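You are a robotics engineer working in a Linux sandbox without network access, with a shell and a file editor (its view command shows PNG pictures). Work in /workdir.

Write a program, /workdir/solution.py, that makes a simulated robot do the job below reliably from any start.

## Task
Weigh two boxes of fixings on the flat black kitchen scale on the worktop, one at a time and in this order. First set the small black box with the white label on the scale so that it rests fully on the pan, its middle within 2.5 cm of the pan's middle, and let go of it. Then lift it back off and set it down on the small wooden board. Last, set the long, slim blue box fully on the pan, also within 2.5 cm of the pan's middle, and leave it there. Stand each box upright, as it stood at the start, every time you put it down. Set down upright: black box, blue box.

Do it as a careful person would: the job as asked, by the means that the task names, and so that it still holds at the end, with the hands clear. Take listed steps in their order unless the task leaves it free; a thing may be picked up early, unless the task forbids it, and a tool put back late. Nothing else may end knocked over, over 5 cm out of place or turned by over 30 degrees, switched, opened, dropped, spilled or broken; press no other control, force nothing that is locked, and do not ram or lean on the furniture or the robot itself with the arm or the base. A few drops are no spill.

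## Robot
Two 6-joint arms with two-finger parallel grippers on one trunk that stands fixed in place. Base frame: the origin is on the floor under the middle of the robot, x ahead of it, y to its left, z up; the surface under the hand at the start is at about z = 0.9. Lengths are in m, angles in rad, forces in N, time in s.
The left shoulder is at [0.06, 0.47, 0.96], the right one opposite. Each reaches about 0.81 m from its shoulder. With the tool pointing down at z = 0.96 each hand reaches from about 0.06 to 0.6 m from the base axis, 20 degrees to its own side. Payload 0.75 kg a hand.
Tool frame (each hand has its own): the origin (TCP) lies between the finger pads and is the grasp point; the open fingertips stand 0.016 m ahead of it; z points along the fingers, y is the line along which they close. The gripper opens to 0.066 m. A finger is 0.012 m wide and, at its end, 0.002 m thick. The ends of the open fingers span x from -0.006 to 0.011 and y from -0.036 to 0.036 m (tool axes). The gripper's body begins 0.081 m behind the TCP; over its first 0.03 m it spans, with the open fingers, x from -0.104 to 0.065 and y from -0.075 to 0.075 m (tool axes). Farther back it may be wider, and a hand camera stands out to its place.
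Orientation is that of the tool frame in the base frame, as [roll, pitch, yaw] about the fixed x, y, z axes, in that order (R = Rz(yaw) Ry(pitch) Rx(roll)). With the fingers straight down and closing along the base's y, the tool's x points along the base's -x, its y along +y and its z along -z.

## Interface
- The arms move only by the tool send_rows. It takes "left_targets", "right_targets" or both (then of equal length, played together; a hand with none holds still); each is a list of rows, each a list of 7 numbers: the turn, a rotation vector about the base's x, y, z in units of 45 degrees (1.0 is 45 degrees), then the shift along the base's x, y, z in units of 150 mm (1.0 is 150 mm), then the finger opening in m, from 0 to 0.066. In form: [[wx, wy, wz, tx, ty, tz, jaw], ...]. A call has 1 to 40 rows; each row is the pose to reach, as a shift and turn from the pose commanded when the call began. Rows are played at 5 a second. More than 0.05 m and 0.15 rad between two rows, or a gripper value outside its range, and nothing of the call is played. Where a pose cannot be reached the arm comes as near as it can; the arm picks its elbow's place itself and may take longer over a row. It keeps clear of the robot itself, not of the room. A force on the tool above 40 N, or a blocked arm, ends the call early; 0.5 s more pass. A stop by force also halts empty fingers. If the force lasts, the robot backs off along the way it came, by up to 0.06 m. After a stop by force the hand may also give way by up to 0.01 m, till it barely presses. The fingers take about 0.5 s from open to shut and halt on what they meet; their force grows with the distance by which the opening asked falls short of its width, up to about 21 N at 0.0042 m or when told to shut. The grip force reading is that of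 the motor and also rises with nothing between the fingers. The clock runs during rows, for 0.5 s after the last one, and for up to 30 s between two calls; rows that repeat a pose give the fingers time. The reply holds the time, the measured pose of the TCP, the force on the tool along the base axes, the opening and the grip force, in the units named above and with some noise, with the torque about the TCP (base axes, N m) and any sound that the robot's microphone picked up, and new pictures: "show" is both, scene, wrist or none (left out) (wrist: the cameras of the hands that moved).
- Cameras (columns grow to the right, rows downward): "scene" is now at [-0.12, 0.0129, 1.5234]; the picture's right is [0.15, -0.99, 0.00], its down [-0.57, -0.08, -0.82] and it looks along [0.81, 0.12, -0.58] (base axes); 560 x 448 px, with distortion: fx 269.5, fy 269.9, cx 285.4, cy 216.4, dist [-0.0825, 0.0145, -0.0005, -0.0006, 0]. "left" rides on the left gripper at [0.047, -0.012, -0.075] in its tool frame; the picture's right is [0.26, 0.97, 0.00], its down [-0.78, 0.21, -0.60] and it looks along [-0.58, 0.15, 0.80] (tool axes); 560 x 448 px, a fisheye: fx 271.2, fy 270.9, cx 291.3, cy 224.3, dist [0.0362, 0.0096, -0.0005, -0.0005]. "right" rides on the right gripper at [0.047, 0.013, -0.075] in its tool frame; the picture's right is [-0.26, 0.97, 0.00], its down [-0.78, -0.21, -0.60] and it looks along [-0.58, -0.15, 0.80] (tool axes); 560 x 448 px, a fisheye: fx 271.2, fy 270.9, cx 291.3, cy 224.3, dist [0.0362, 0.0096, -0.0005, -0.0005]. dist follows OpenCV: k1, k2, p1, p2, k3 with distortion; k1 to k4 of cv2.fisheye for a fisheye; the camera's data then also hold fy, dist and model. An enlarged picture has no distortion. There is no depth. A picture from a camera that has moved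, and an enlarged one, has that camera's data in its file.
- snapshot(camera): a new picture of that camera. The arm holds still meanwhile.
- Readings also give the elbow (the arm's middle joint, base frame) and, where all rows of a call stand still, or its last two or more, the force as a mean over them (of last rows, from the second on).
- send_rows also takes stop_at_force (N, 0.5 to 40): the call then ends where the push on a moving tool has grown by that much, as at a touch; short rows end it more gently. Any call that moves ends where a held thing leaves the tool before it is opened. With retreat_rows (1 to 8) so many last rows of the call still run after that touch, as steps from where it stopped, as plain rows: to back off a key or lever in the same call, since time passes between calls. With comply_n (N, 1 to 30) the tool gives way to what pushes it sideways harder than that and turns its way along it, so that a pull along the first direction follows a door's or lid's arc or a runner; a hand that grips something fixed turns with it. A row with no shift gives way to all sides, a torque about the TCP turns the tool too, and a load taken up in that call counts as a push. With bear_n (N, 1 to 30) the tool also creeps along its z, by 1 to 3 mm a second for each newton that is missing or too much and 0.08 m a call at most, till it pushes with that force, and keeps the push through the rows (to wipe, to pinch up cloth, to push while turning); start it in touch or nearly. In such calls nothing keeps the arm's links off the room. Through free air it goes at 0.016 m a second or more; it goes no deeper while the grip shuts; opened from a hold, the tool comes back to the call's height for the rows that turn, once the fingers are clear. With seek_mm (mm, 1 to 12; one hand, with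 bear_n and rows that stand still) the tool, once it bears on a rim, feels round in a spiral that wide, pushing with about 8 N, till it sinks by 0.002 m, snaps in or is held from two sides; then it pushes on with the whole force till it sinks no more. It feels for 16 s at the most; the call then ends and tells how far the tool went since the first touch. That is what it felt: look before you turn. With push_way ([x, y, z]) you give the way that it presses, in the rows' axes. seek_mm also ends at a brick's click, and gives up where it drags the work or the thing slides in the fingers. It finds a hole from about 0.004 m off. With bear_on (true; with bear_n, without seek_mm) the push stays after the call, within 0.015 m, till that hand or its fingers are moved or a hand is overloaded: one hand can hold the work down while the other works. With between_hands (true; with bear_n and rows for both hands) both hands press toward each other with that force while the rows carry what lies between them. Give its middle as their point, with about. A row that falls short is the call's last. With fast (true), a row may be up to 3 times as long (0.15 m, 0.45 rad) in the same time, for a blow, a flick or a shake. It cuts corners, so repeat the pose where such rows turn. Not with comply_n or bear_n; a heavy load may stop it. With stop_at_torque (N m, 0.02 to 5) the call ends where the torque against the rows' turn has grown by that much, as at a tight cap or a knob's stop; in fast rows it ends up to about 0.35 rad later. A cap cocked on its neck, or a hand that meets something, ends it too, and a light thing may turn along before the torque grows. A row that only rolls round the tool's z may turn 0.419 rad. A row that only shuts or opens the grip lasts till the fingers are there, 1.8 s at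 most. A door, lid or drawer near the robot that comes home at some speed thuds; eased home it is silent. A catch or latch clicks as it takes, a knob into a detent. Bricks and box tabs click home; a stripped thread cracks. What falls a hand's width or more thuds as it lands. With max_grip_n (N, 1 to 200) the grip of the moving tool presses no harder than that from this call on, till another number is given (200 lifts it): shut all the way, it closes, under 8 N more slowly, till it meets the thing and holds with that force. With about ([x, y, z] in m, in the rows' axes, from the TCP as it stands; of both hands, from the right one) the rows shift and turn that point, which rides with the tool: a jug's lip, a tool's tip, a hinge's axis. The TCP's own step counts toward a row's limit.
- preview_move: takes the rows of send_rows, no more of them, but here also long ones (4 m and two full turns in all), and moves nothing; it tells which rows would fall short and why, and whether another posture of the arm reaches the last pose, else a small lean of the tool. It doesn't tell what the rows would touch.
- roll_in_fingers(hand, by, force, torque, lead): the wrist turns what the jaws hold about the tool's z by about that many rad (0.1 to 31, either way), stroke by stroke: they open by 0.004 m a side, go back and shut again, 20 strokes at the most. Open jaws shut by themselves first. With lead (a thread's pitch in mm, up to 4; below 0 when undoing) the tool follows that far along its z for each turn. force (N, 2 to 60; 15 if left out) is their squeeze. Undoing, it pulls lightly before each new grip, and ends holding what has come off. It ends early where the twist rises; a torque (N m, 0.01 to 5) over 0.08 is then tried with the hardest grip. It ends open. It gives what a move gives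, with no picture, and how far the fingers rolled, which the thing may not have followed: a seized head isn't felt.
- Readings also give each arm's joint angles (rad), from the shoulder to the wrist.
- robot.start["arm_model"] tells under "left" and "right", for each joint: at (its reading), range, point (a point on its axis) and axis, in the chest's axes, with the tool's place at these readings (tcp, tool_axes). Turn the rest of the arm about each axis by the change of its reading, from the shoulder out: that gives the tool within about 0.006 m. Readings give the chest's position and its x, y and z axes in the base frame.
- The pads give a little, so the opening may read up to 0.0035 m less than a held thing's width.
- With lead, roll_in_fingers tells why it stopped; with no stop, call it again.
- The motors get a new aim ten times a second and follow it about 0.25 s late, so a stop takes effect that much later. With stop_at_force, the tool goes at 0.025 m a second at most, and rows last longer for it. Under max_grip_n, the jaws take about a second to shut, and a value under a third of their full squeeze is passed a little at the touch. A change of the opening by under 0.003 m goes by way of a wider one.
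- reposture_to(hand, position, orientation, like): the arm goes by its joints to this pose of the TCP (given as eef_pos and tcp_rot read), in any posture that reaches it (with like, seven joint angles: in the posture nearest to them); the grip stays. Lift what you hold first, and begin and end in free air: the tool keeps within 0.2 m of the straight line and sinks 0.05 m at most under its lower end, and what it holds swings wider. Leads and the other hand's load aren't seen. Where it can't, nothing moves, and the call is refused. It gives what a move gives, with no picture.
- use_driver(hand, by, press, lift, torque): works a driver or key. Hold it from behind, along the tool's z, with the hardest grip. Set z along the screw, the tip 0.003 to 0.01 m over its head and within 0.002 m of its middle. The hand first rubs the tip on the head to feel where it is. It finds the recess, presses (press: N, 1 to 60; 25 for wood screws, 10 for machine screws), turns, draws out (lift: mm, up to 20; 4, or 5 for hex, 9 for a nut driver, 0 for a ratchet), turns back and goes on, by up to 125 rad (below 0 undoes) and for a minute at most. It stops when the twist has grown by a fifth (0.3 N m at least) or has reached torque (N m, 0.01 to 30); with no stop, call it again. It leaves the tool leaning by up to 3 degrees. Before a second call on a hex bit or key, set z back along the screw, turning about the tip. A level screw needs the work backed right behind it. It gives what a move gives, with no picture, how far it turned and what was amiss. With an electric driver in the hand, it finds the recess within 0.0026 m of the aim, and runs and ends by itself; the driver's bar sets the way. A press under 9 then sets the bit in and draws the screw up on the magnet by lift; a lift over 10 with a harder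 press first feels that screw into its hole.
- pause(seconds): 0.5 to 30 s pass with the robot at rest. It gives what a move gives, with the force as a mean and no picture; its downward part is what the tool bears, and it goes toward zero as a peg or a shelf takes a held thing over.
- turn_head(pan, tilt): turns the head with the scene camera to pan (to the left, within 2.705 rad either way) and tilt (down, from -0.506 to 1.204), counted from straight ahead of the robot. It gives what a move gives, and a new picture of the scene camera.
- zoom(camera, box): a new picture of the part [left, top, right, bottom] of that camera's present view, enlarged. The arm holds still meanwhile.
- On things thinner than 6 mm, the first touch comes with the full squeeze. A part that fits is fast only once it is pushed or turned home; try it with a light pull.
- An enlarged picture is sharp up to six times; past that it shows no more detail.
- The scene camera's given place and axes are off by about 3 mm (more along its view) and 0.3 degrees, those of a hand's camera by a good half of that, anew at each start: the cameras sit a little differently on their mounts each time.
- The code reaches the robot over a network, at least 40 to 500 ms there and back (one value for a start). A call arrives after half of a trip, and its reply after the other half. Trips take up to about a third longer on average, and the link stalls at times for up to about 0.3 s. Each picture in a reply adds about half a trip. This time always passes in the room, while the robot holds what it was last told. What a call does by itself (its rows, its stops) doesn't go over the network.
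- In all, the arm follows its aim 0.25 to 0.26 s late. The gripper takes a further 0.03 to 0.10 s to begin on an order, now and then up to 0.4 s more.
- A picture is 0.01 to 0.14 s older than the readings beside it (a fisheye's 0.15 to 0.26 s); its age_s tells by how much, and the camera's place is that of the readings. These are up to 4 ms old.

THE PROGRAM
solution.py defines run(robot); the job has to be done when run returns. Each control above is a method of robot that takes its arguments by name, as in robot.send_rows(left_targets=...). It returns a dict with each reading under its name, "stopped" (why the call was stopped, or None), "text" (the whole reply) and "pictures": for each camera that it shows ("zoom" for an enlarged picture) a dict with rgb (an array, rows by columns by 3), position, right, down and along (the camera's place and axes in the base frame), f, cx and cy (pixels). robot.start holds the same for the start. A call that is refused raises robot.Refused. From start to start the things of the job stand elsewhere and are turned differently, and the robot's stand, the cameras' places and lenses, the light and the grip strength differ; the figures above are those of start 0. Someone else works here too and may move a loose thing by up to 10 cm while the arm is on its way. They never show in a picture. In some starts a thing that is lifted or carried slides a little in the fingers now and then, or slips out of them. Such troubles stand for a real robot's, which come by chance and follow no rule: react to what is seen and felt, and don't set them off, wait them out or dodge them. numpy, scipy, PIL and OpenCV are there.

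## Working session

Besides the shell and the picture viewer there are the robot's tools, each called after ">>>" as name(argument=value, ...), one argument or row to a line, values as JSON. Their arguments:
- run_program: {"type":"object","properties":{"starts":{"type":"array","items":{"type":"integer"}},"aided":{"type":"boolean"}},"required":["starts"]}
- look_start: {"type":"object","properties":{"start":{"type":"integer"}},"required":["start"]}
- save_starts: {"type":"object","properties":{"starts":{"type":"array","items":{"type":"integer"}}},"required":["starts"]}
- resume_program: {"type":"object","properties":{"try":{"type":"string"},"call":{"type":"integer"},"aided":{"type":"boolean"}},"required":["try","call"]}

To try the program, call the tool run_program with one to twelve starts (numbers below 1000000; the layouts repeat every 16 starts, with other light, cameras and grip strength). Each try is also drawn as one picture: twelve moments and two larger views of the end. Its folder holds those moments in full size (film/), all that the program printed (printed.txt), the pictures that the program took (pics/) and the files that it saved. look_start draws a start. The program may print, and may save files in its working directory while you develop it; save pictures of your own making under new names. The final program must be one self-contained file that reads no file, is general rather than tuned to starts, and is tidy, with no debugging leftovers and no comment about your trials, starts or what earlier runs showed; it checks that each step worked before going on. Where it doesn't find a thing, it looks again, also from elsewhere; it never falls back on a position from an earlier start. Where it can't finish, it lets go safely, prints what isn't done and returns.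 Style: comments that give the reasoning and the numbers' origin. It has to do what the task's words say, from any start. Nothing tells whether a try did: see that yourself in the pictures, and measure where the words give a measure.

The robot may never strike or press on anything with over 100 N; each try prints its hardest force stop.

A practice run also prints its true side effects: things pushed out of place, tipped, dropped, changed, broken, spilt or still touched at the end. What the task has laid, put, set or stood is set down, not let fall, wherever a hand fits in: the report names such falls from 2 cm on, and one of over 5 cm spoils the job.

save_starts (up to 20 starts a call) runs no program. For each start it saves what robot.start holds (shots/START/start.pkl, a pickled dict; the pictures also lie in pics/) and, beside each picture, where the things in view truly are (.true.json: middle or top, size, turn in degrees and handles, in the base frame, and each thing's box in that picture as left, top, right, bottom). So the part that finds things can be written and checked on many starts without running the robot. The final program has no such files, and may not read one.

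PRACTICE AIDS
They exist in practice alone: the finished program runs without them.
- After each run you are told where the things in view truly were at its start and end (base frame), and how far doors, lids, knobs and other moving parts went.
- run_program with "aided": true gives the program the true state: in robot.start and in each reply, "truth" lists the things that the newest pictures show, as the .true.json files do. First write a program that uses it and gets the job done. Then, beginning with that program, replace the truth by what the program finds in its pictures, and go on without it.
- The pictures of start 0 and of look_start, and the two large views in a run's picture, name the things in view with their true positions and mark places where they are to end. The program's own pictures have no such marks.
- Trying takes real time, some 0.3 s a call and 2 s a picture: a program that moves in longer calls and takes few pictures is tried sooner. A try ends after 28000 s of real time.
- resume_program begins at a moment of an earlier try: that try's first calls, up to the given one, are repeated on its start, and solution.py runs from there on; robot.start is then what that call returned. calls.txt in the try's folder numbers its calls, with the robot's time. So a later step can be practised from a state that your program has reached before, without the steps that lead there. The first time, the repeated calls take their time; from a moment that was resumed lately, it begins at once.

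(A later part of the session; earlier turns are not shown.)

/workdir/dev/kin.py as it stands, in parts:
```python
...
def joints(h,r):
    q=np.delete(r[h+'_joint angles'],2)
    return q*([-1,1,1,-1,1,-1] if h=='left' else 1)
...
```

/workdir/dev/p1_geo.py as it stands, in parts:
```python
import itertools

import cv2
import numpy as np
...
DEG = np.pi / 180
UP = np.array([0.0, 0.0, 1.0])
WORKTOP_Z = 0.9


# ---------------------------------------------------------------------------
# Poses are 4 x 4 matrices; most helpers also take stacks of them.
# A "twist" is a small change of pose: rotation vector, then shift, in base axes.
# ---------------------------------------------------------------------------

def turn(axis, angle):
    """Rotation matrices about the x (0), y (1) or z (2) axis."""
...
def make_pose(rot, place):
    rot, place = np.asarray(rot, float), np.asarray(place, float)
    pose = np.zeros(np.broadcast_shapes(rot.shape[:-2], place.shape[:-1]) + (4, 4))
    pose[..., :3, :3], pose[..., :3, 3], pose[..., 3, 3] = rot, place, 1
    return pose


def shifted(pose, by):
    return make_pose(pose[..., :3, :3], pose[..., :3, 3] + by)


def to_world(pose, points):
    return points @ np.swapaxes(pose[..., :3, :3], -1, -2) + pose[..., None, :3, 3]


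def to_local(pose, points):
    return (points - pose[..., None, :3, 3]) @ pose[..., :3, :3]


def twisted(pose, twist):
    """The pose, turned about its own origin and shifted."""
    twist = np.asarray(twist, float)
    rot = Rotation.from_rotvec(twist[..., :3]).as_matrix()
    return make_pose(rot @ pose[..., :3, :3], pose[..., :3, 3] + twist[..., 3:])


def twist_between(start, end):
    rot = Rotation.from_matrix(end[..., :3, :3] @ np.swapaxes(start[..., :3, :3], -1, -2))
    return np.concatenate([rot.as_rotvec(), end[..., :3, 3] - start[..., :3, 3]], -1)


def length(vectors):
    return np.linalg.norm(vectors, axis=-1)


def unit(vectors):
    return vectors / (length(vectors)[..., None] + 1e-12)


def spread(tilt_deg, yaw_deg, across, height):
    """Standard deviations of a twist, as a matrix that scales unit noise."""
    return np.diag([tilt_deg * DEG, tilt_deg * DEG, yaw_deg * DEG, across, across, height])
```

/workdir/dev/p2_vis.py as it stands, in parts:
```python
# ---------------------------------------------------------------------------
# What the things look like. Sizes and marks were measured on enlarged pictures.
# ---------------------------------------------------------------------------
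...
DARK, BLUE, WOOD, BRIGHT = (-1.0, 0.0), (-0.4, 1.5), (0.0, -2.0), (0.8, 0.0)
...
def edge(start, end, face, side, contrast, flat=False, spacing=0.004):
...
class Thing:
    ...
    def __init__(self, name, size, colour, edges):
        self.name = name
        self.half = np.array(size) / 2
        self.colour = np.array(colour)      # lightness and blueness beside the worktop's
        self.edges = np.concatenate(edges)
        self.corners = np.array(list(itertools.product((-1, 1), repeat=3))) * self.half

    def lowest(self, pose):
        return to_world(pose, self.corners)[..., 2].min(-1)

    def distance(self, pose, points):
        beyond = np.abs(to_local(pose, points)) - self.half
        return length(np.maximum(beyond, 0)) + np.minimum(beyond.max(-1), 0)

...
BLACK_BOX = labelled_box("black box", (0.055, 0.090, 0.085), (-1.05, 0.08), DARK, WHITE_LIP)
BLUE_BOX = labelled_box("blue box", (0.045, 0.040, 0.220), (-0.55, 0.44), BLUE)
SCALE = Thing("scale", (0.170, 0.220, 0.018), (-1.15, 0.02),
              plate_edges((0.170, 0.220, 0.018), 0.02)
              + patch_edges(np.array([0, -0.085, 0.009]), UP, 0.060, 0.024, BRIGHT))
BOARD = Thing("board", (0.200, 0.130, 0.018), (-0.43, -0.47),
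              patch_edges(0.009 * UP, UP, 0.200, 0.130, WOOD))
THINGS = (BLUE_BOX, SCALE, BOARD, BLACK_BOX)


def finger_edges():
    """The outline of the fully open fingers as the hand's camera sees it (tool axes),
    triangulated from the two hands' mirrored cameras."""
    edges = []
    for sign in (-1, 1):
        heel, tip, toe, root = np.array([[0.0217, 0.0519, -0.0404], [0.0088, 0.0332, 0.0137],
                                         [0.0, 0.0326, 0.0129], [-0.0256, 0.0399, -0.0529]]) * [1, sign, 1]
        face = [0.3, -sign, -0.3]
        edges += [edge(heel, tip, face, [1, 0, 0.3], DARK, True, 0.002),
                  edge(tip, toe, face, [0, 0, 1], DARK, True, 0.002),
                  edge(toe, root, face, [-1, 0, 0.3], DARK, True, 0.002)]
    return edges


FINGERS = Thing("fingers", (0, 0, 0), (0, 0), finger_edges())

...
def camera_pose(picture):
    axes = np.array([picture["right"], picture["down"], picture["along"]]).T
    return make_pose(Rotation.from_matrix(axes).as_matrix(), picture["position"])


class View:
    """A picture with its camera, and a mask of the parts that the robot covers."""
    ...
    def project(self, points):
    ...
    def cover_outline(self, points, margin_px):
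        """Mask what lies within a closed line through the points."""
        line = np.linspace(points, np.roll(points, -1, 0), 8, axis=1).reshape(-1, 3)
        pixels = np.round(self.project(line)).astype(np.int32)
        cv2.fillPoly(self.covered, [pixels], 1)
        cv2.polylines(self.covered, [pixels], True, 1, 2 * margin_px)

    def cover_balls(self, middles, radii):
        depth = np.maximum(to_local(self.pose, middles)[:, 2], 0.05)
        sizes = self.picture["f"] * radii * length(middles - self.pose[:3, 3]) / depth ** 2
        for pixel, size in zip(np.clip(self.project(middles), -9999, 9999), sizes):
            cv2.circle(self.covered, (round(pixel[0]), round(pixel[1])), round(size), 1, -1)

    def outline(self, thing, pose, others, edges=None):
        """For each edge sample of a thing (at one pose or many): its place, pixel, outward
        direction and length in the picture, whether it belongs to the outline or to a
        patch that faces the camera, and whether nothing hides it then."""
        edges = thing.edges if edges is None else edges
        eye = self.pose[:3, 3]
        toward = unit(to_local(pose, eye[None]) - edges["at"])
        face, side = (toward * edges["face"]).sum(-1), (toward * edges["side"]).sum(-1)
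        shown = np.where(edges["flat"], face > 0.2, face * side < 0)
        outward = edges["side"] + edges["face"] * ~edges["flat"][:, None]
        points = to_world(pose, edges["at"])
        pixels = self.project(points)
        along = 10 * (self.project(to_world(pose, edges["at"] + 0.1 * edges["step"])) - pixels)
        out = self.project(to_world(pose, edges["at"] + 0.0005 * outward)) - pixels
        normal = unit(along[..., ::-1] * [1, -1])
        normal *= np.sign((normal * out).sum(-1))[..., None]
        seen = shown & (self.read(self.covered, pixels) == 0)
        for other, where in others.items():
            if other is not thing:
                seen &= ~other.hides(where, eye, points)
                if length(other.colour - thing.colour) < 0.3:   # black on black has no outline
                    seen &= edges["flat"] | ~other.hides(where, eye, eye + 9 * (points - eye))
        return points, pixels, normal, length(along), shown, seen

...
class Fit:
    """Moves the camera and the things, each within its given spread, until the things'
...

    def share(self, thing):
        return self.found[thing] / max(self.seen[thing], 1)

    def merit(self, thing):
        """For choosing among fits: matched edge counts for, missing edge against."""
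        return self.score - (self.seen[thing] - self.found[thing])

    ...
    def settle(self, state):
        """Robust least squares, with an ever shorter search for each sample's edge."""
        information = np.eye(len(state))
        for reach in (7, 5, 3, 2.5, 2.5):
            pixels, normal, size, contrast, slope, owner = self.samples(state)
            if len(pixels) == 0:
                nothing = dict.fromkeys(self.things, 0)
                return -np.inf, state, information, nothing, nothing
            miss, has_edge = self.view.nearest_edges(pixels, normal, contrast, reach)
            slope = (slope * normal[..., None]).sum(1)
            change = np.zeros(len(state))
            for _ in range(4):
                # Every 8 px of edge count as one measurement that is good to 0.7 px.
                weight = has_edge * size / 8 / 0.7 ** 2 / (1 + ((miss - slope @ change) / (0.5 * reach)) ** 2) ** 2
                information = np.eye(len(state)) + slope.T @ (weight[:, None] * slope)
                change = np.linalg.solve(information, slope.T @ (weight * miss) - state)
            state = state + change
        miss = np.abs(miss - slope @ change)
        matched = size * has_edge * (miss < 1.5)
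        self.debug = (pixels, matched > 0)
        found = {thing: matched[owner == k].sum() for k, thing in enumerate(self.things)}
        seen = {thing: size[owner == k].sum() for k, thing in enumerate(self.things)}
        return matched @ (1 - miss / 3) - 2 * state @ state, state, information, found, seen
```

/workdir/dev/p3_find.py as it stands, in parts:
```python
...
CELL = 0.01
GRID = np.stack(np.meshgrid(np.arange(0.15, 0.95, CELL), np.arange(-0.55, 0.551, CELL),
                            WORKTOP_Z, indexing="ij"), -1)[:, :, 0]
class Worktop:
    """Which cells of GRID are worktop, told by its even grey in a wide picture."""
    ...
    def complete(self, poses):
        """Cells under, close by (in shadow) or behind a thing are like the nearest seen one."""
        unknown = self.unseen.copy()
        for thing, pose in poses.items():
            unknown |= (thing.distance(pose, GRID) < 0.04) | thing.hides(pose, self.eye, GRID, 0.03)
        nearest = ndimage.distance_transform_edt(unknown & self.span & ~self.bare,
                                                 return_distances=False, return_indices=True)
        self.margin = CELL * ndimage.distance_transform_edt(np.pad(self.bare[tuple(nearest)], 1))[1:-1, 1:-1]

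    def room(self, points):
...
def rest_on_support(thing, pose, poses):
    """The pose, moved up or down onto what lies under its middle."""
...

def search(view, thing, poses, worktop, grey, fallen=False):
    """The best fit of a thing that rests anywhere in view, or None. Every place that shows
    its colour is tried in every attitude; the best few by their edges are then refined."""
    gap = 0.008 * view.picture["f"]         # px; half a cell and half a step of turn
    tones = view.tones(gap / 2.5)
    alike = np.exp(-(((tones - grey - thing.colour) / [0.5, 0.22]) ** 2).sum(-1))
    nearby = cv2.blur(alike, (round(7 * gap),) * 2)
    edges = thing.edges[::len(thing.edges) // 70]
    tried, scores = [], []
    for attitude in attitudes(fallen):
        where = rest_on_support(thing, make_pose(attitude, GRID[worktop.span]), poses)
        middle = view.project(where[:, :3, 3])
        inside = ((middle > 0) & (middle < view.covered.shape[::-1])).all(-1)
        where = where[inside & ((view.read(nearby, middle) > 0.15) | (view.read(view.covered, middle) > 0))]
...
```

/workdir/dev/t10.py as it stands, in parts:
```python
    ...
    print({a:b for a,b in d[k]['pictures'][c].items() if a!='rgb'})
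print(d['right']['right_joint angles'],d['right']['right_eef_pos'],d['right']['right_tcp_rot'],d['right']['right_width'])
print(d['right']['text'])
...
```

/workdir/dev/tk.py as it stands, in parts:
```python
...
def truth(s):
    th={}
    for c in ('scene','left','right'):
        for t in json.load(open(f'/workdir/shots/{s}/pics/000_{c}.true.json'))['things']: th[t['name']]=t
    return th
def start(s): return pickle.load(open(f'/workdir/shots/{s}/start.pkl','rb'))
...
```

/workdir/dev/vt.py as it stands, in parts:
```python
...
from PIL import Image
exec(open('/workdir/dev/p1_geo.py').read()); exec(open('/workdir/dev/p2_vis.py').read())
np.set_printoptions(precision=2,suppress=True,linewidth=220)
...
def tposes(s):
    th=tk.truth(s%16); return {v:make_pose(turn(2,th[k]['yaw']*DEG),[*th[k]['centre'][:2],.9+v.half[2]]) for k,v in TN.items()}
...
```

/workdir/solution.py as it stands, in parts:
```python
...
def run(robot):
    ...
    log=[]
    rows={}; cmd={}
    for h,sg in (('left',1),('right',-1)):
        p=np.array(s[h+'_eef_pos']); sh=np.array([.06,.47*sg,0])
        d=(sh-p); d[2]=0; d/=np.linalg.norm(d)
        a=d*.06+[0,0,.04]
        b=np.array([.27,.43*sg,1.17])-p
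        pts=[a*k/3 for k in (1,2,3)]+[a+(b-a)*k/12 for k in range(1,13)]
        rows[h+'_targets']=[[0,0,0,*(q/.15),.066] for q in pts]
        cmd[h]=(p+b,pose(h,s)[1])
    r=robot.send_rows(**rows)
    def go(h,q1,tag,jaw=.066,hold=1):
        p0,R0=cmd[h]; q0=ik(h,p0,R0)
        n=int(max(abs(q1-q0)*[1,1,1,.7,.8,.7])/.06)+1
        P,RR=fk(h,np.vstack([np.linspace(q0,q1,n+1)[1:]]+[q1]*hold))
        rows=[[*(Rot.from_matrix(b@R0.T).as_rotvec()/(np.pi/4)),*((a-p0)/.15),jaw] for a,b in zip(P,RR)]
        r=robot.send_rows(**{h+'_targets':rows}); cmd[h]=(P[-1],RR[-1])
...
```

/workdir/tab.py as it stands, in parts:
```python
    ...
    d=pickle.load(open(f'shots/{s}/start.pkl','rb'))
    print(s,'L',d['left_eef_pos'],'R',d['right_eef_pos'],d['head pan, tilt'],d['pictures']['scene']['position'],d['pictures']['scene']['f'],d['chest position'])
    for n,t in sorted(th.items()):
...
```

```bash
cd /workdir/dev; 
python3 - <<'E'
s=open('p1_geo.py').read()
s=s.replace("import itertools\n","import itertools\nfrom collections import namedtuple\n")
s=s.replace('''WORKTOP_Z = 0.9

''','''WORKTOP_Z = 0.9


class Setback(Exception):
    """A step did not work out: make things safe, look afresh and try again."""

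''',1)
s+='''def tilt_of(pose):
    return np.arccos(np.clip(pose[..., 2, 2], -1, 1))


def righted(pose):
    """The pose, turned upright by the shortest way."""
    axis = unit(np.cross(pose[..., :3, 2], UP))
    return twisted(pose, np.concatenate([axis * tilt_of(pose)[..., None], 0 * axis], -1))


def ramp(value, good, bad):
    """A cost that is 0 up to a good value, 1 at a bad one, and grows on beyond."""
    return np.maximum((value - good) / (bad - good), 0) ** 2


'''
open('p1_geo.py','w').write(s)
s=open('p2_vis.py').read()
s=s.replace("        self.debug = (pixels, matched > 0)\n","")
open('p2_vis.py','w').write(s)
E
cat > p4_arm.py <<'E'
# ---------------------------------------------------------------------------
# The arms
# ---------------------------------------------------------------------------

# Link lengths, the upper arm's crank and the joint ranges are those of the robot's
# arm_model. The ranges are cut by 0.05 to 0.1 rad, and by more where the elbow or the wrist
# would stretch out: there a small move of the tool takes a large one of the joints.
UPPER_ARM, FOREARM, HAND, CRANK = 0.3059, 0.300, 0.1997, 0.1974
JOINT_LOW = np.array([-2.9, -1.7, CRANK + 0.32, -2.9, 0.25, -2.9])
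JOINT_HIGH = np.array([2.9, 1.17, 3.0, 2.9, 2.15, 2.9])
DEAD_BAND = np.array([2.5, 17, 7, 3, 3, 3]) / 1000      # rad that friction holds each joint back
OPEN = 0.066
PINCH = np.array([0.004, 0, 0.009])                     # where the flared fingers touch (tool axes)

# Balls (middle in tool axes, radius) around the open fingers, their rail, the camera,
# the motor block and the wrist; and around the arm, by their share of the link's length.
HAND_BALLS = np.array(
    [(x, sign * y, z, radius) for sign in (-1, 1) for x, y, z, radius in (
        (0.004, 0.036, 0.008, 0.007), (0.003, 0.040, -0.012, 0.011), (0.002, 0.045, -0.032, 0.017),
        (0.012, 0.047, -0.055, 0.018), (-0.012, 0.047, -0.055, 0.018),
        (0, 0.06, -0.086, 0.022), (0, 0.025, -0.086, 0.022), (0.052, 0.013, -0.08, 0.016))]
    + [(-0.085, 0, -0.107, 0.033), (-0.045, 0, -0.118, 0.02), (-0.005, 0, -0.12, 0.033),
       (0, 0, -0.16, 0.042), (0, 0, -0.2, 0.04)])
FOREARM_BALLS = np.array([(0, 0.05), (0.13, 0.05), (0.3, 0.03), (0.43, 0.03), (0.57, 0.03),
                          (0.73, 0.05), (0.87, 0.04)])
UPPER_ARM_BALLS = np.array([(0.5, 0.045), (0.75, 0.045)])
BALL_RADII = np.concatenate([balls[:, -1] for balls in (HAND_BALLS, FOREARM_BALLS, UPPER_ARM_BALLS)])

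# Metres per row (five rows a second).
FREE_PACE, CARRY_PACE, FINE_PACE = 0.03, 0.016, 0.007


def forward(joints):
    """The elbow's place and the tool's pose, from the shoulder."""
    q = np.moveaxis(joints, -1, 0)
    upper = turn(2, q[0]) @ turn(1, q[1] + CRANK - np.pi / 2)
    fore = turn(2, q[0]) @ turn(1, q[1] + q[2] - np.pi / 2)
    tool = fore @ turn(0, q[3]) @ turn(1, q[4]) @ turn(0, q[5]) @ turn(1, np.pi / 2)
    elbow = UPPER_ARM * upper[..., 0]
    return elbow, make_pose(tool, elbow + FOREARM * fore[..., 0] + HAND * tool[..., 2])


def wrist_of(tool):
    return tool[..., :3, 3] - HAND * tool[..., :3, 2]


def inverse(tool):
    """Joint angles, elbow up, for a tool pose from the shoulder; stretched if it is too far."""
    x, y, z = np.moveaxis(wrist_of(tool), -1, 0)
    span, swing, rise = length(wrist_of(tool)), np.arctan2(y, x), np.arctan2(z, np.hypot(x, y))
    at_shoulder, at_wrist = (np.arccos(np.clip((near ** 2 + span ** 2 - far ** 2) / (2 * near * span), -1, 1))
                             for near, far in ((UPPER_ARM, FOREARM), (FOREARM, UPPER_ARM)))
    rest = turn(1, rise - at_wrist) @ turn(2, -swing) @ tool[..., :3, :3] @ turn(1, -np.pi / 2)
    return np.stack([swing, np.pi / 2 - rise - at_shoulder - CRANK, at_shoulder + at_wrist + CRANK,
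                     np.arctan2(rest[..., 1, 0], -rest[..., 2, 0]), np.arccos(np.clip(rest[..., 0, 0], -1, 1)),
                     np.arctan2(rest[..., 0, 1], rest[..., 0, 2])], -1)


class Arm:
    """One arm. The hand truly lies up to 6 degrees from where it is read, mostly through
    offsets in the wrist's joints. Every picture of its camera teaches a Kalman filter more
    of that error: six joint offsets, a twist of the shoulder and a twist of the tool.
    Joint angles are always as read, and poses always corrected."""

    def __init__(self, robot, name):
        self.robot, self.name = robot, name
        self.side = 1 if name == "left" else -1
        self.shoulder = np.array([0.06, 0.47 * self.side, 0]) + robot.start["chest position"]
        self.jaw = OPEN
        self.box = self.grip = None         # what it holds, and the tool's pose in that box's axes
        self.lead = np.zeros(6)             # how far the joints' aim is ahead of them
        self.error = np.zeros(18)
        self.cov = np.diag(np.repeat([0.011, 0.004, 0.007, 0.045, 0.04, 0.04, 0.006, 0.005, 0.003, 0.001],
                                     [1] * 6 + [3] * 4)) ** 2
        self.mount = np.linalg.inv(self.note(robot.start)) @ camera_pose(robot.start["pictures"][name])
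        self.last_look = self.tool

    def note(self, reply):
        """Take over the readings; returns the tool's pose as read."""
        read = make_pose(Rotation.from_euler("xyz", reply[self.name + "_tcp_rot"]).as_matrix(),
                         reply[self.name + "_eef_pos"])
        self.joints = inverse(shifted(read, -self.shoulder))
        self.width = reply[self.name + "_width"]
        return read

    def ends(self, error):
        return twisted(make_pose(np.eye(3), self.shoulder), error[6:12]), twisted(np.eye(4), error[12:])

    def pose_at(self, joints, error=None):
        error = self.error if error is None else error
        base, tip = self.ends(error)
        return base @ forward(joints + error[:6])[1] @ tip

    def joints_for(self, tool):
        base, tip = self.ends(self.error)
        return inverse(np.linalg.inv(base) @ tool @ np.linalg.inv(tip)) - self.error[:6]

    @property
    def tool(self):
        return self.pose_at(self.joints)

    @property
    def box_pose(self):
        return self.tool @ np.linalg.inv(self.grip)

    def balls(self, joints):
        """The middles of the balls around the hand and the arm."""
        elbow, tool = forward(joints + self.error[:6])
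        elbow, wrist = elbow[..., None, :], wrist_of(tool)[..., None, :]
        return to_world(self.ends(self.error)[0], np.concatenate(
            [to_world(tool, HAND_BALLS[:, :3]), elbow + (wrist - elbow) * FOREARM_BALLS[:, :1],
             elbow * UPPER_ARM_BALLS[:, :1]], -2))

    # ----- moving -----

    def send(self, rows):
        reply = self.robot.send_rows(**{self.name + "_targets": np.asarray(rows).tolist()})
        self.note(reply)
        return reply["stopped"]

    def follow(self, path, pace):
        """Move through these joint angles, easing in and out. Each joint's aim is led by
        three quarters of its dead band, so that friction does not bend the way."""
        path = np.vstack([self.joints, path])
        poses = forward(path)[1]
        steps = twist_between(poses[:-1], poses[1:])
        # A radian counts as 0.3 m, which is about the proportion of a row's limits.
        way = np.cumsum(np.r_[0, np.maximum(length(steps[:, 3:]), 0.3 * np.maximum(
            length(steps[:, :3]), np.abs(np.diff(path, axis=0)).max(1))) + 1e-9])
        for leg in itertools.pairwise(np.linspace(0, way[-1], int(way[-1] / (34 * pace)) + 2)):
            count = int((leg[1] - leg[0]) / pace) + 3
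            speed = np.minimum(np.minimum(np.arange(count), np.arange(count)[::-1]) + 1, 3)
            marks = leg[0] + (leg[1] - leg[0]) * np.cumsum(np.r_[0, speed]) / speed.sum()
            points = np.stack([np.interp(marks, way, joint) for joint in path.T], -1)
            aims = [self.joints + self.lead]
            for before, point in itertools.pairwise(points):
                self.lead = np.clip(self.lead + 2 * (point - before), np.minimum(self.lead, -0.75 * DEAD_BAND),
                                    np.maximum(self.lead, 0.75 * DEAD_BAND))
                aims.append(point + self.lead)
            poses = forward(np.array(aims + aims[-1:]))[1]
            rows = twist_between(poses[0], poses[1:]) / np.repeat([np.pi / 4, 0.15], 3)
            stopped = self.send(np.c_[rows, np.full(len(rows), self.jaw)])
            self.lead = np.clip(aims[-1] - self.joints, -DEAD_BAND, DEAD_BAND)
            if stopped:
                self.lead = np.zeros(6)
                raise Setback(f"the {self.name} arm was stopped: {stopped}")

    def go_straight(self, tool, pace=FINE_PACE):
        line = np.linspace(0, 1, 11)[1:, None] * twist_between(self.tool, tool)
        self.follow(self.joints_for(twisted(self.tool, line)), pace)

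    def settle(self, tool):
        """Make up for what the soft joints leave over, most finely along the fingers' travel."""
        for _ in range(3):
            miss = twist_between(self.tool, tool)
            if length(miss[3:]) > 0.025:
                raise Setback(f"something holds the {self.name} arm back")
            if abs(miss[3:] @ tool[:3, 1]) < 0.001 and length(miss[3:]) < 0.003 and length(miss[:3]) < 0.8 * DEG:
                return
            self.go_straight(tool)

    def set_jaw(self, *openings):
        self.jaw = openings[-1]
        self.send([[0] * 6 + [opening] for opening in openings])

    # ----- seeing -----

    def calibrate_mount(self, picture):
        """The camera sits some millimetres off its given place; the open fingers show how."""
        view = View(picture, self.mount)
        in_camera_axes = block_diag(self.mount[:3, :3], self.mount[:3, :3])
        fit = Fit(view, {FINGERS: np.eye(4)}, {FINGERS: spread(0, 0, 0, 0)},
                  in_camera_axes @ spread(0.15, 0.15, 0.0015, 0.003))
        if fit.share(FINGERS) > 0.5:
            self.mount = view.pose

    def view(self, picture=None):
        """A picture of the hand's camera, with the fingers and their rail masked."""
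        if picture is None:
            picture = self.robot.snapshot(camera=self.name)["pictures"][self.name]
        view = View(picture, self.mount)
        for sign in (-1, 1):
            view.cover_outline((FINGER_OUTLINE - [0, (OPEN - self.width) / 2, 0]) * [1, sign, 1], 5)
        view.cover_outline(RAIL_OUTLINE, 5)
        view.pose = self.tool @ self.mount
        return view

    def locate(self, view, poses, spreads):
        """Fit the hand's pose, within what is still unknown of it, to the things in view.
        A fit that matches most of their edges is learnt from."""
        moved = twist_between(self.last_look, self.tool)
        self.last_look = self.tool
        # The model of the error is good to 0.3 degrees and 1.5 mm from one posture to the next.
        news = min(1.0, 0.1 + length(moved[:3]) + length(moved[3:]) / 0.2)
        self.cov[12:, 12:] += news * spread(0.3, 0.3, 0.0015, 0.0015) ** 2
        slope = twist_between(self.tool, np.array([self.pose_at(self.joints, self.error + 1e-5 * step)
                                                   for step in np.eye(18)])).T / 1e-5
        unknown = slope @ self.cov @ slope.T
        fit = Fit(view, poses, spreads, np.linalg.cholesky(unknown), self.tool)
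        if fit.share(*spreads) > 0.55:
            gain = self.cov @ slope.T @ np.linalg.inv(unknown)
            self.error += gain @ fit.twist
            self.cov -= gain @ (unknown - fit.cov) @ gain.T
        return fit


E
python3 - <<'E'
s=open('/workdir/dev/p2_vis.py').read()
a=s.index("def finger_edges"); b=s.index("FINGERS = Thing")
s=s[:a]+'''# The outline of a fully open finger and of the rail behind it as the hand's camera sees
# them (tool axes), triangulated from the two hands' mirrored cameras.
FINGER_OUTLINE = np.array([[0.0217, 0.0519, -0.0404], [0.0088, 0.0332, 0.0137], [0, 0.0326, 0.0129],
                           [-0.0256, 0.0399, -0.0529], [-0.03, 0.04, -0.1], [0.03, 0.08, -0.1],
                           [0.03, 0.06, -0.06]])
RAIL_OUTLINE = np.array([[0, -0.07, -0.071], [0, 0.07, -0.071], [0, 0.07, -0.1], [0, -0.07, -0.1]])


def finger_edges():
    edges = []
    for sign in (-1, 1):
        heel, tip, toe, root = FINGER_OUTLINE[:4] * [1, sign, 1]
        face = [0.3, -sign, -0.3]
        edges += [edge(heel, tip, face, [1, 0, 0.3], DARK, True, 0.002),
                  edge(tip, toe, face, [0, 0, 1], DARK, True, 0.002),
                  edge(toe, root, face, [-1, 0, 0.3], DARK, True, 0.002)]
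    return edges


'''+s[b:]
s=s.replace('''    def share(self, thing):
        return self.found[thing] / max(self.seen[thing], 1)
''','''    def share(self, *things):
        return sum(self.found[thing] for thing in things) / max(sum(self.seen[thing] for thing in things), 1)
''')
open('/workdir/dev/p2_vis.py','w').write(s)
s=open('/workdir/dev/p3_find.py').read()
s=s.replace('''        self.margin = CELL * ndimage.distance_transform_edt(np.pad(self.bare[tuple(nearest)], 1))[1:-1, 1:-1]
''','''        whole = ndimage.binary_fill_holes(self.bare[tuple(nearest)])    # the sink reaches beyond GRID
        self.margin = CELL * ndimage.distance_transform_edt(np.pad(whole, 1))[1:-1, 1:-1]
''')
s=s.replace('''def search(view, thing, poses, worktop, grey, fallen=False):''','''def search(view, thing, poses, worktop, fallen=False):''')
s=s.replace('''    alike = np.exp(''','''    bare = view.project(GRID[worktop.bare])
    grey = np.median(view.read(tones, bare)[view.read(view.covered, bare) == 0], 0)
    alike = np.exp(''')
open('/workdir/dev/p3_find.py','w').write(s)
E
cat > p5_scene.py <<'E'
# ---------------------------------------------------------------------------
# Keeping track of the things with the head camera
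# ---------------------------------------------------------------------------

# Pan and tilt of the head: the first shows the whole worktop, the others are for looking again.
HEAD_POSES = ((0.0, 0.75), (0.3, 0.7), (-0.3, 0.7))


class Scene:
    """poses: where the things rest; a box in a hand is not among them."""

    def __init__(self, robot, arms):
        self.robot, self.arms = robot, arms
        self.poses = {}
        self.head_error = np.eye(4)
        self.wide = self.wide_view(HEAD_POSES[0])
        self.worktop = Worktop(self.wide)

    def cover_robot(self, view, arms):
        for arm in arms:
            view.cover_balls(arm.balls(arm.joints), BALL_RADII + 0.012)
            if arm.box:
                view.cover_thing(arm.box, arm.box_pose, 0.01)
        return view

    def head_view(self, picture):
        return self.cover_robot(View(picture, camera_pose(picture) @ self.head_error), self.arms)

    def wide_view(self, head_pose):
        pan, tilt = head_pose
        return self.head_view(self.robot.turn_head(pan=pan, tilt=tilt)["pictures"]["scene"])

    def close_view(self):
        """An enlarged picture of just the things; a pixel is about a millimetre in it."""
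        pixels = self.wide.project(np.concatenate([to_world(pose, thing.corners)
                                                   for thing, pose in self.poses.items()]))
        size = np.array(self.wide.covered.shape[::-1])
        half = size * np.clip((np.ptp(pixels, axis=0) / size).max() / 2 + 0.03, 0.15, 0.5)
        middle = np.clip((pixels.min(0) + pixels.max(0)) / 2, half, size - half)
        box = [int(value) for value in (*(middle - half), *(middle + half))]
        return self.head_view(self.robot.zoom(camera="scene", box=box)["pictures"]["zoom"])

    def calibrate(self):
        """The things' known sizes tell how the head camera sits, above all how high."""
        view = self.close_view()
        before = view.pose
        in_camera_axes = block_diag(before[:3, :3], before[:3, :3])
        fit = Fit(view, self.poses, dict.fromkeys(self.poses, spread(0, 1.5, 0.003, 0)),
                  in_camera_axes @ spread(0.2, 0.2, 0.002, 0.007))
        if fit.share(*self.poses) > 0.6:
            self.poses = fit.poses
            self.head_error = self.head_error @ np.linalg.inv(before) @ view.pose

    def track(self):
        """Refine the poses; returns the things that are not where they were.
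        What the arms hide is taken to be still there."""
        view, gone = self.close_view(), []
        for thing in [thing for thing in THINGS if thing in self.poses]:
            fit = Fit(view, self.poses, {thing: spread(0, 2, 0.003, 0)})
            if fit.seen[thing] < 0.2 * view.picture["f"]:       # under 0.15 m of edge
                continue
            if fit.share(thing) > 0.55 and fit.strain < 5:
                self.poses[thing] = fit.poses[thing]
            else:
                gone.append(thing)
        return gone

    def find(self, things):
        """Search the last wide picture for these things; returns those not found."""
        poses = {thing: pose for thing, pose in self.poses.items() if thing not in things}
        for thing in things:
            fit = search(self.wide, thing, poses, self.worktop)
            if thing in BOXES and (fit is None or fit.share(thing) < 0.8):
                fits = [fit, search(self.wide, thing, poses, self.worktop, fallen=True)]
                fit = max(filter(None, fits), key=lambda fit: fit.merit(thing), default=None)
            if fit and fit.share(thing) > 0.6:
                poses[thing] = fit.poses[thing]
        self.poses.update(poses)
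        return [thing for thing in things if thing not in poses]

    def refresh(self):
        """Bring all poses up to date, looking again from elsewhere for what is missing.
        Returns whether anything has been moved."""
        before = dict(self.poses)
        wanted = [thing for thing in THINGS if all(arm.box is not thing for arm in self.arms)]
        missing = self.track() if len(before) == len(wanted) else wanted
        for head_pose in HEAD_POSES:
            if missing:
                self.wide = self.wide_view(head_pose)
                missing = self.find(missing)
                if not missing and len(before) < len(wanted):
                    self.calibrate()
                    self.worktop.complete(self.poses)
                missing = missing or self.track()
        if missing:
            raise Setback("the " + " and the ".join(thing.name for thing in missing) + " cannot be found")
        return any(thing.apart(pose, self.poses[thing]) > 0.012 for thing, pose in before.items())


E
python3 - <<'E'
s=open('/workdir/dev/p2_vis.py').read()
s=s.replace('''    def distance(self, pose, points):''','''    def apart(self, pose, other):
        """How far a corner moves at most from one pose to the other."""
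        return length(to_world(pose, self.corners) - to_world(other, self.corners)).max(-1)

    def distance(self, pose, points):''')
s=s.replace('''THINGS = (BLUE_BOX, SCALE, BOARD, BLACK_BOX)
''','''THINGS = (BLUE_BOX, SCALE, BOARD, BLACK_BOX)        # in the order in which they are best found
BOXES = (BLACK_BOX, BLUE_BOX)
''')
s=s.replace('''    def cover_balls(self''','''    def cover_thing(self, thing, pose, margin):
        points = thing.edges["at"] * (1 + margin / thing.half)
        pixels = np.clip(self.project(to_world(pose, points)), -9999, 9999)
        cv2.fillConvexPoly(self.covered, cv2.convexHull(pixels.astype(np.int32)), 1)

    def cover_balls(self''')
open('/workdir/dev/p2_vis.py','w').write(s)
E
```

```text
(no output)
```

```bash
cd /workdir/dev; 
python3 - <<'E'
s=open('p1_geo.py').read()
a=s.index("def ramp")
s=s[:a]
open('p1_geo.py','w').write(s)
s=open('p2_vis.py').read()
a=s.index("    def cover_balls"); b=s.index("    def outline")
s=s[:a]+'''    def cover_balls(self, middles, radii):
        pixels = self.project(middles)
        rims = self.project(middles[:, None] + radii[:, None, None] * self.pose[:3, :3].T)
        right, down, along = length(rims - pixels[:, None]).T
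        for pixel, size in zip(pixels, np.hypot(np.maximum(right, down), along)):
            cv2.circle(self.covered, (round(pixel[0]), round(pixel[1])), round(min(size, 300)), 1, -1)

'''+s[b:]
open('p2_vis.py','w').write(s)
E
cat > p6_plan.py <<'E'
# ---------------------------------------------------------------------------
# Planning. Neither hand reaches everywhere, so a box may have to be stood on the worktop
# in between for the other hand to take over. A cost of 1 weighs like one such extra move.
# ---------------------------------------------------------------------------

IMPOSSIBLE = 20
STAND_OFF = 0.085               # back along the fingers; their tips then clear the box by 2.5 cm
CARRY_Z = WORKTOP_Z + 0.045     # a carried box's foot: low, but well over the scale and the board
PAN_MIDDLE, PAN_HALF = np.array([0, 0.018]), np.array([0.073, 0.070])   # in the scale's axes

Move = namedtuple("Move", "arm box grip start end")


def make_grips(box, headings, leans, depth):
    """Tool poses in the box's axes that pinch it over its middle, so that it hangs upright."""
    rot = np.array([turn(2, heading * DEG) @ turn(1, np.pi - lean * DEG)
                    for heading in headings for lean in leans])
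    return make_pose(rot, (box.half[2] - depth) * UP - rot @ PINCH)


# The fingers span only the black box's narrow side, but either side of the blue one.
GRIPS = {BLACK_BOX: make_grips(BLACK_BOX, (90, 270), (10, 25, 38, 48, 57, 65), 0.028),
         BLUE_BOX: make_grips(BLUE_BOX, (0, 90, 180, 270), (25, 45, 60, 75), 0.05)}


def backed(tool, distance):
    return shifted(tool, -distance * tool[..., :3, 2])


def lifted(box, pose):
    return shifted(pose, (CARRY_Z - box.lowest(pose))[..., None] * UP)


def ramp(value, good, bad):
    """A cost that is 0 up to a good value, 1 at a bad one, and soars beyond."""
    share = np.maximum((value - good) / (bad - good), 0)
    return share ** 2 + 100 * np.maximum(share - 1, 0)


def nearness(middles, radii, obstacles):
    """The cost of balls coming near things. The tall box tips at a light touch."""
    cost = 0
    for thing, pose in obstacles.items():
        good, bad = {BLUE_BOX: (0.06, 0.015), BLACK_BOX: (0.035, 0.008)}.get(thing, (0.022, 0.004))
        cost = cost + ramp((thing.distance(pose, middles) - radii).min(-1), good, bad)
    return cost


def joint_cost(joints):
    margin = np.minimum(joints - JOINT_LOW, JOINT_HIGH - joints)
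    return 0.4 * ramp(margin, np.array([0.3, 0.1, 0.35, 0.3, 0.3, 0.3]), 0).sum(-1)


def posture_cost(arm, joints, obstacles):
    middles = arm.balls(joints)
    x, y, z = np.moveaxis(middles, -1, 0)
    # The free space: over the worktop, little wider than the robot, short of the back wall,
    # under the wall cupboards, and in front of the robot's own neck.
    free = np.minimum.reduce([z - WORKTOP_Z + 0.1 * (x < 0.2), 0.6 - np.abs(y), 0.85 - x,
                              np.maximum(0.55 - x, 1.35 - z), np.maximum(x, np.abs(y) - 0.2)])
    return (joint_cost(joints) + ramp((free - BALL_RADII).min(-1), 0.022, 0.004)
            + nearness(middles, BALL_RADII, obstacles))


def hold_cost(arm, box, grips, stops, obstacles):
    """For each grip and stop: the cost of coming in, gripping there and lifting."""
    tool = stops @ grips[:, None]
    joints = arm.joints_for(np.stack([tool, backed(tool, STAND_OFF), lifted(box, stops) @ grips[:, None]]))
    cost = joint_cost(joints).max(0)
    likely = cost < IMPOSSIBLE
    cost[likely] = np.max([posture_cost(arm, part[likely], obstacles) for part in joints], 0)
    return cost


def stand(box, points, like, poses):
    """Upright poses of the box over these points, at every 20 degrees from its present heading."""
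    rot = turn(2, np.arange(0, 360, 20) * DEG + np.arctan2(like[1, 0], like[0, 0]))
    return rest_on_support(box, make_pose(rot, points[:, None]).reshape(-1, 4, 4), poses)


def seat(box, pose, plate, plate_pose):
    """How far a box is from the middle of the pan or the board, and how far inside its rim."""
    middle, half = (PAN_MIDDLE, PAN_HALF) if plate is SCALE else (0, plate.half[:2])
    corners = to_local(plate_pose, to_world(pose, box.corners))[..., :2] - middle
    return length(corners.mean(-2)), (half - np.abs(corners)).min((-1, -2))


def goals_on(plate, box, start, poses):
    """Poses on the pan or the board, and their costs. Of the 2.5 cm that the task allows on
    the pan, half is kept for errors."""
    steps = np.arange(-1, 2) * 0.008 if plate is SCALE else np.arange(-4, 5) * 0.014
    offsets = np.array(list(itertools.product(steps, steps, [0])))
    offsets[:, :2] += PAN_MIDDLE * (plate is SCALE)
    goals = stand(box, to_world(poses[plate], offsets), start, poses)
    off, inside = seat(box, goals, plate, poses[plate])
    cost = ramp(off, 0, 0.012) if plate is SCALE else (off / 0.022) ** 2
    others = {thing: pose for thing, pose in poses.items() if thing in BOXES}
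    return goals, cost + ramp(inside, 0.015, 0.005) + nearness(to_world(goals, box.rim), 0, others)


def free_spots(box, start, poses, worktop):
    """Poses on the bare worktop, and their costs; the tall box should not hide anything."""
    points = GRID[::3, ::3].reshape(-1, 3)
    points = points[(worktop.room(points) > 0.05) & (points[:, 0] < 0.72) & (np.abs(points[:, 1]) < 0.42)]
    spots = stand(box, points, start, {})
    middles = spots[:, :3, 3]
    cost = ramp(worktop.room(middles), 0.10, 0.045) + nearness(to_world(spots, box.rim), 0, poses)
    for thing, pose in poses.items():
        if BLUE_BOX in (thing, box):
            to_spot, to_thing = (middles - worktop.eye)[:, :2], (pose[:3, 3] - worktop.eye)[:2]
            in_front = (length(to_spot) < length(to_thing)) == (box is BLUE_BOX)
            cost += 0.5 * in_front * (length(unit(to_spot) - unit(to_thing)) < 0.1)
    return spots, cost


def plan(scene, box, poses, goals):
    """The cheapest chain of moves that brings the box to one of the goals: (cost, moves).
    poses: all other things.  goals: poses and their costs."""
    holder = next((arm for arm in scene.arms if arm.box is box), None)
    start = scene.pose_of(box)
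    groups = [(start[None], np.zeros(1)), free_spots(box, start, poses, scene.worktop), goals]
    stops, stop_cost = (np.concatenate([group[k][group[1] < IMPOSSIBLE] for group in groups]) for k in (0, 1))
    is_goal = np.arange(len(stops)) >= len(stops) - (goals[1] < IMPOSSIBLE).sum()
    way = twist_between(start, stops)
    onward = length(stops[:, :3, 3] - goals[0][goals[1].argmin(), :3, 3])
    stop_cost += 0.1 * length(way[:, :3]) + length(way[:, 3:]) + onward * ~is_goal
    stop_cost[0] = np.inf

    # A hold is an arm, a grip, and the side on which the arm passes the tall box: to change
    # sides with a load it would have to rise over that box.
    grips = np.concatenate([GRIPS[box], [holder.grip]]) if holder else GRIPS[box]
    holds, costs = [], []
    for arm in scene.arms:
        cost = hold_cost(arm, box, grips, stops, poses)
        to_tall = poses[BLUE_BOX][:3, 3] - arm.shoulder if BLUE_BOX in poses else np.zeros(3)
        sides = np.cross(to_tall, wrist_of(stops @ grips[:, None]) - arm.shoulder)[..., 2]
        for side in (-1, 1):
            holds += [(arm, grip) for grip in grips]
            costs.append(cost + 2 * (side * sides < 0) * (length(to_tall) < 0.62))
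    costs = np.concatenate(costs)
    if holder:
        costs[:, 0] = [0 if arm is holder and np.array_equal(grip, holder.grip) else np.inf for arm, grip in holds]

    to_go = np.where(is_goal, 0, np.inf)
    for _ in range(4):
        finish = costs + stop_cost + to_go
        through = 1 + costs + finish.min(1)[:, None]
        to_go = np.where(is_goal, 0, through.min(0))
    moves, here = [], 0
    while to_go[0] < IMPOSSIBLE and not is_goal[here]:
        hold = through[:, here].argmin()
        there = finish[hold].argmin()
        moves.append(Move(holds[hold][0], box, holds[hold][1], stops[here], stops[there]))
        here = there
    return to_go[0], moves


def route(scene, arm, start, end, poses, box=None, grip=None):
    """A clear way between two postures, as joint angles; None if there is none. It is a
    cubic curve whose two inner control points are improved by random trial. A carried box
    is kept upright and as low as may be."""
    share = np.linspace(0, 1, 25)[:, None]
    bulges = np.c_[3 * share * (1 - share) ** 2, 3 * share ** 2 * (1 - share)]

    def rate(controls):
        detour = bulges @ controls
        joints = start + share * (end - start) + detour[..., :6]
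        cost = 0
        if box:
            pose = arm.pose_at(joints) @ np.linalg.inv(grip)
            if tilt_of(pose[0, 0]) < 20 * DEG:
                level = righted(pose)
                pose = shifted(level, wrist_of(pose @ grip) - wrist_of(level @ grip))
            rise = np.maximum(detour[..., 6], 0)
            pose = shifted(lifted(box, pose), rise[..., None] * UP)
            joints = arm.joints_for(pose @ grip)
            cost = (nearness(to_world(pose, box.rim), 0, poses) + 15 * rise
                    + np.clip(1 - scene.worktop.room(pose[..., :3, 3]) / 0.06, 0, 1))
        cost = cost + posture_cost(arm, joints, poses)
        steps = np.abs(np.diff(joints, axis=1))
        travel = length(steps * [0.5, 0.5, 0.35, 0.15, 0.2, 0.1]).sum(1)
        # A way may begin in a tight spot, but must not get tighter than that.
        worst = (cost - cost[:, :1]).max(1) + ramp(steps.max((1, 2)), 0.3, 0.6)
        return 3 * cost.mean(1) + 0.3 * worst + 2 * travel, worst, joints

    random = np.random.default_rng(0)
    best = np.zeros((1, 2, 7))
    for width in (1, 0.6, 0.35, 0.2, 0.1):
        noise = random.standard_normal((200, 2, 7)) * random.random((200, 1, 1))
        controls = np.concatenate([best, best[random.integers(len(best), size=200)]
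                                   + width * noise * [0.8, 0.9, 0.9, 0.6, 0.8, 0.6, 0.2]])
        total, worst, joints = rate(controls)
        order = np.argsort(total)
        best = controls[order[:8]]
    return joints[order[0]] if worst[order[0]] < 3 else None


def next_move(scene, box, plate):
    """The first move toward standing the box on the plate. If the other box is much in the way
    (and can be fetched later), that is a move that sets it aside."""
    start = scene.pose_of(box)
    others = scene.without(box)
    cost, moves = plan(scene, box, others, goals_on(plate, box, start, others))
    if box is BLACK_BOX and box in scene.poses and cost > 3:
        others = scene.without(*BOXES)
        free_cost, free_moves = plan(scene, box, others, goals_on(plate, box, start, others))
        if free_moves and free_cost < cost - 2:
            moves = moves_aside(scene, free_moves) or moves
    if not moves:
        raise Setback(f"no way is found to bring the {box.name} to the {plate.name}")
    return moves[0]


def moves_aside(scene, wanted):
    """Moves that take the blue box out of the way of the wanted ones."""
    spots, cost = free_spots(BLUE_BOX, scene.poses[BLUE_BOX], scene.without(BLUE_BOX), scene.worktop)
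    for arm, box, grip, start, end in wanted:
        ends = arm.joints_for(np.array([start, end]) @ grip)
        for joints in np.linspace(*ends, 8):
            cost += nearness(arm.balls(joints), BALL_RADII, {BLUE_BOX: spots})
            cost += nearness(to_world(arm.pose_at(joints) @ np.linalg.inv(grip), box.corners), 0, {BLUE_BOX: spots})
    return plan(scene, BLUE_BOX, scene.without(BLUE_BOX), (spots, cost))[1]


E
python3 - <<'E'
s=open('/workdir/dev/p2_vis.py').read()
s=s.replace('''repeat=3))) * self.half
''','''repeat=3))) * self.half
        # Points on its upright edges and faces, for judging how near it comes to other things.
        self.rim = np.array(list(itertools.product((-1, 0, 1), (-1, 0, 1), (-1, 0)))) * self.half
''')
open('/workdir/dev/p2_vis.py','w').write(s)
s=open('/workdir/dev/p5_scene.py').read()
s=s.replace('''    def cover_robot(''','''    def pose_of(self, box):
        return next((arm.box_pose for arm in self.arms if arm.box is box), self.poses.get(box))

    def without(self, *things):
        return {thing: pose for thing, pose in self.poses.items() if thing not in things}

    def cover_robot(''')
s=s.replace("poses = {thing: pose for thing, pose in self.poses.items() if thing not in things}\n        for thing in things","poses = self.without(*things)\n        for thing in things")
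open('/workdir/dev/p5_scene.py','w').write(s)
E
cat > pt.py <<'E'
from vt import *
for f in ('p3_find','p4_arm','p5_scene','p6_plan'): exec(open(f'/workdir/dev/{f}.py').read())
class FakeTop:
    eye=np.array([-.124,0,1.51])
    def __init__(s,front,sink): s.front,s.sink=front,sink
    def room(s,p): return np.maximum(0,np.minimum(p[...,0]-s.front,s.sink-p[...,1]))
class FakeRobot:
    def __init__(s,st): s.start=st
def fake(s):
    sc=Scene.__new__(Scene); r=FakeRobot(tk.start(s)); sc.arms=[Arm(r,h) for h in('left','right')]; sc.poses=tposes(s)
    sc.worktop=FakeTop(tk.truth(s)['dishwasher start button']['centre'][0]-.023,{2:.36,6:.29}.get(s,.42)); return sc
def park_of(arm): return inverse(make_pose(turn(2,-arm.side*55*DEG)@turn(1,155*DEG),np.array([.30,.38*arm.side,1.18])-arm.shoulder))
def desc(m):
    t0,t1=m.start@m.grip,m.end@m.grip
    az=lambda t: round(np.arctan2(t[1,2],t[0,2])/DEG)
    return f"{m.arm.name[0].upper()} {m.box.name[:4]} lean {round(180-tilt_of(t0)/DEG)} az {az(t0)}->{az(t1)} {m.start[:2,3]}->{m.end[:2,3]}"
def simulate(sc,routes=True,verbose=True):
    n=0
    for box,plate in ((BLACK_BOX,SCALE),(BLACK_BOX,BOARD),(BLUE_BOX,SCALE)):
        for k in range(6):
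            t0=time.time(); m=next_move(sc,box,plate); t1=time.time(); a=m.arm; o=sc.without(m.box); n+=1
            hc=hold_cost(a,m.box,m.grip[None],np.array([m.start,m.end]),o)[0]; txt=''
            if routes:
                r1=route(sc,a,park_of(a),a.joints_for(backed(m.start@m.grip,STAND_OFF)),sc.poses)
                r2=route(sc,a,*a.joints_for(lifted(m.box,np.array([m.start,m.end]))@m.grip),o,m.box,m.grip)
                r3=route(sc,a,a.joints_for(backed(m.end@m.grip,STAND_OFF)),park_of(a),{**o,m.box:m.end})
                ob=[b for b in BOXES if b is not m.box][0]
                txt=' '.join('NONE' if r is None else f"{1e3*(ob.distance(o[ob],a.balls(r))-BALL_RADII).min():.0f}" for r in(r1,r2,r3))
                if r2 is not None: txt+=f" rise {1e3*(m.box.lowest(a.pose_at(r2)@np.linalg.inv(m.grip)).max()-CARRY_Z):.0f}"
            sc.poses[m.box]=m.end; off,ins=seat(m.box,m.end,plate,sc.poses[plate])
            if verbose: print('   ',desc(m),hc,txt,f'off {off*1e3:.0f}' if ins>0 else '',f'{t1-t0:.1f}s {time.time()-t1:.1f}s')
            if m.box is box and ins>0: break
        else: raise Setback('loop')
    return n
if __name__=='__main__':
    for s in range(16):
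        print(s)
        try: simulate(fake(s))
        except Setback as e: print('   FAIL',e)
E
time python3 pt.py
```

```text
0Traceback (most recent call last):
  File "/workdir/dev/pt.py", line 38, in <module>
    try: simulate(fake(s))
         ~~~~~~~~^^^^^^^^^
  File "/workdir/dev/pt.py", line 25, in simulate
    r2=route(sc,a,*a.joints_for(lifted(m.box,np.array([m.start,m.end]))@m.grip),o,m.box,m.grip)
  File "<string>", line 192, in route
  File "<string>", line 172, in rate
  File "<string>", line 87, in righted
  File "<string>", line 58, in twisted
  File "scipy/spatial/transform/_rotation.pyx", line 1280, in scipy.spatial.transform._rotation.Rotation.from_rotvec
ValueError: Expected `rot_vec` to have shape (3,) or (N, 3), got (201, 25, 3)

real	0m1.380s
user	0m1.338s
sys	0m0.160s
```

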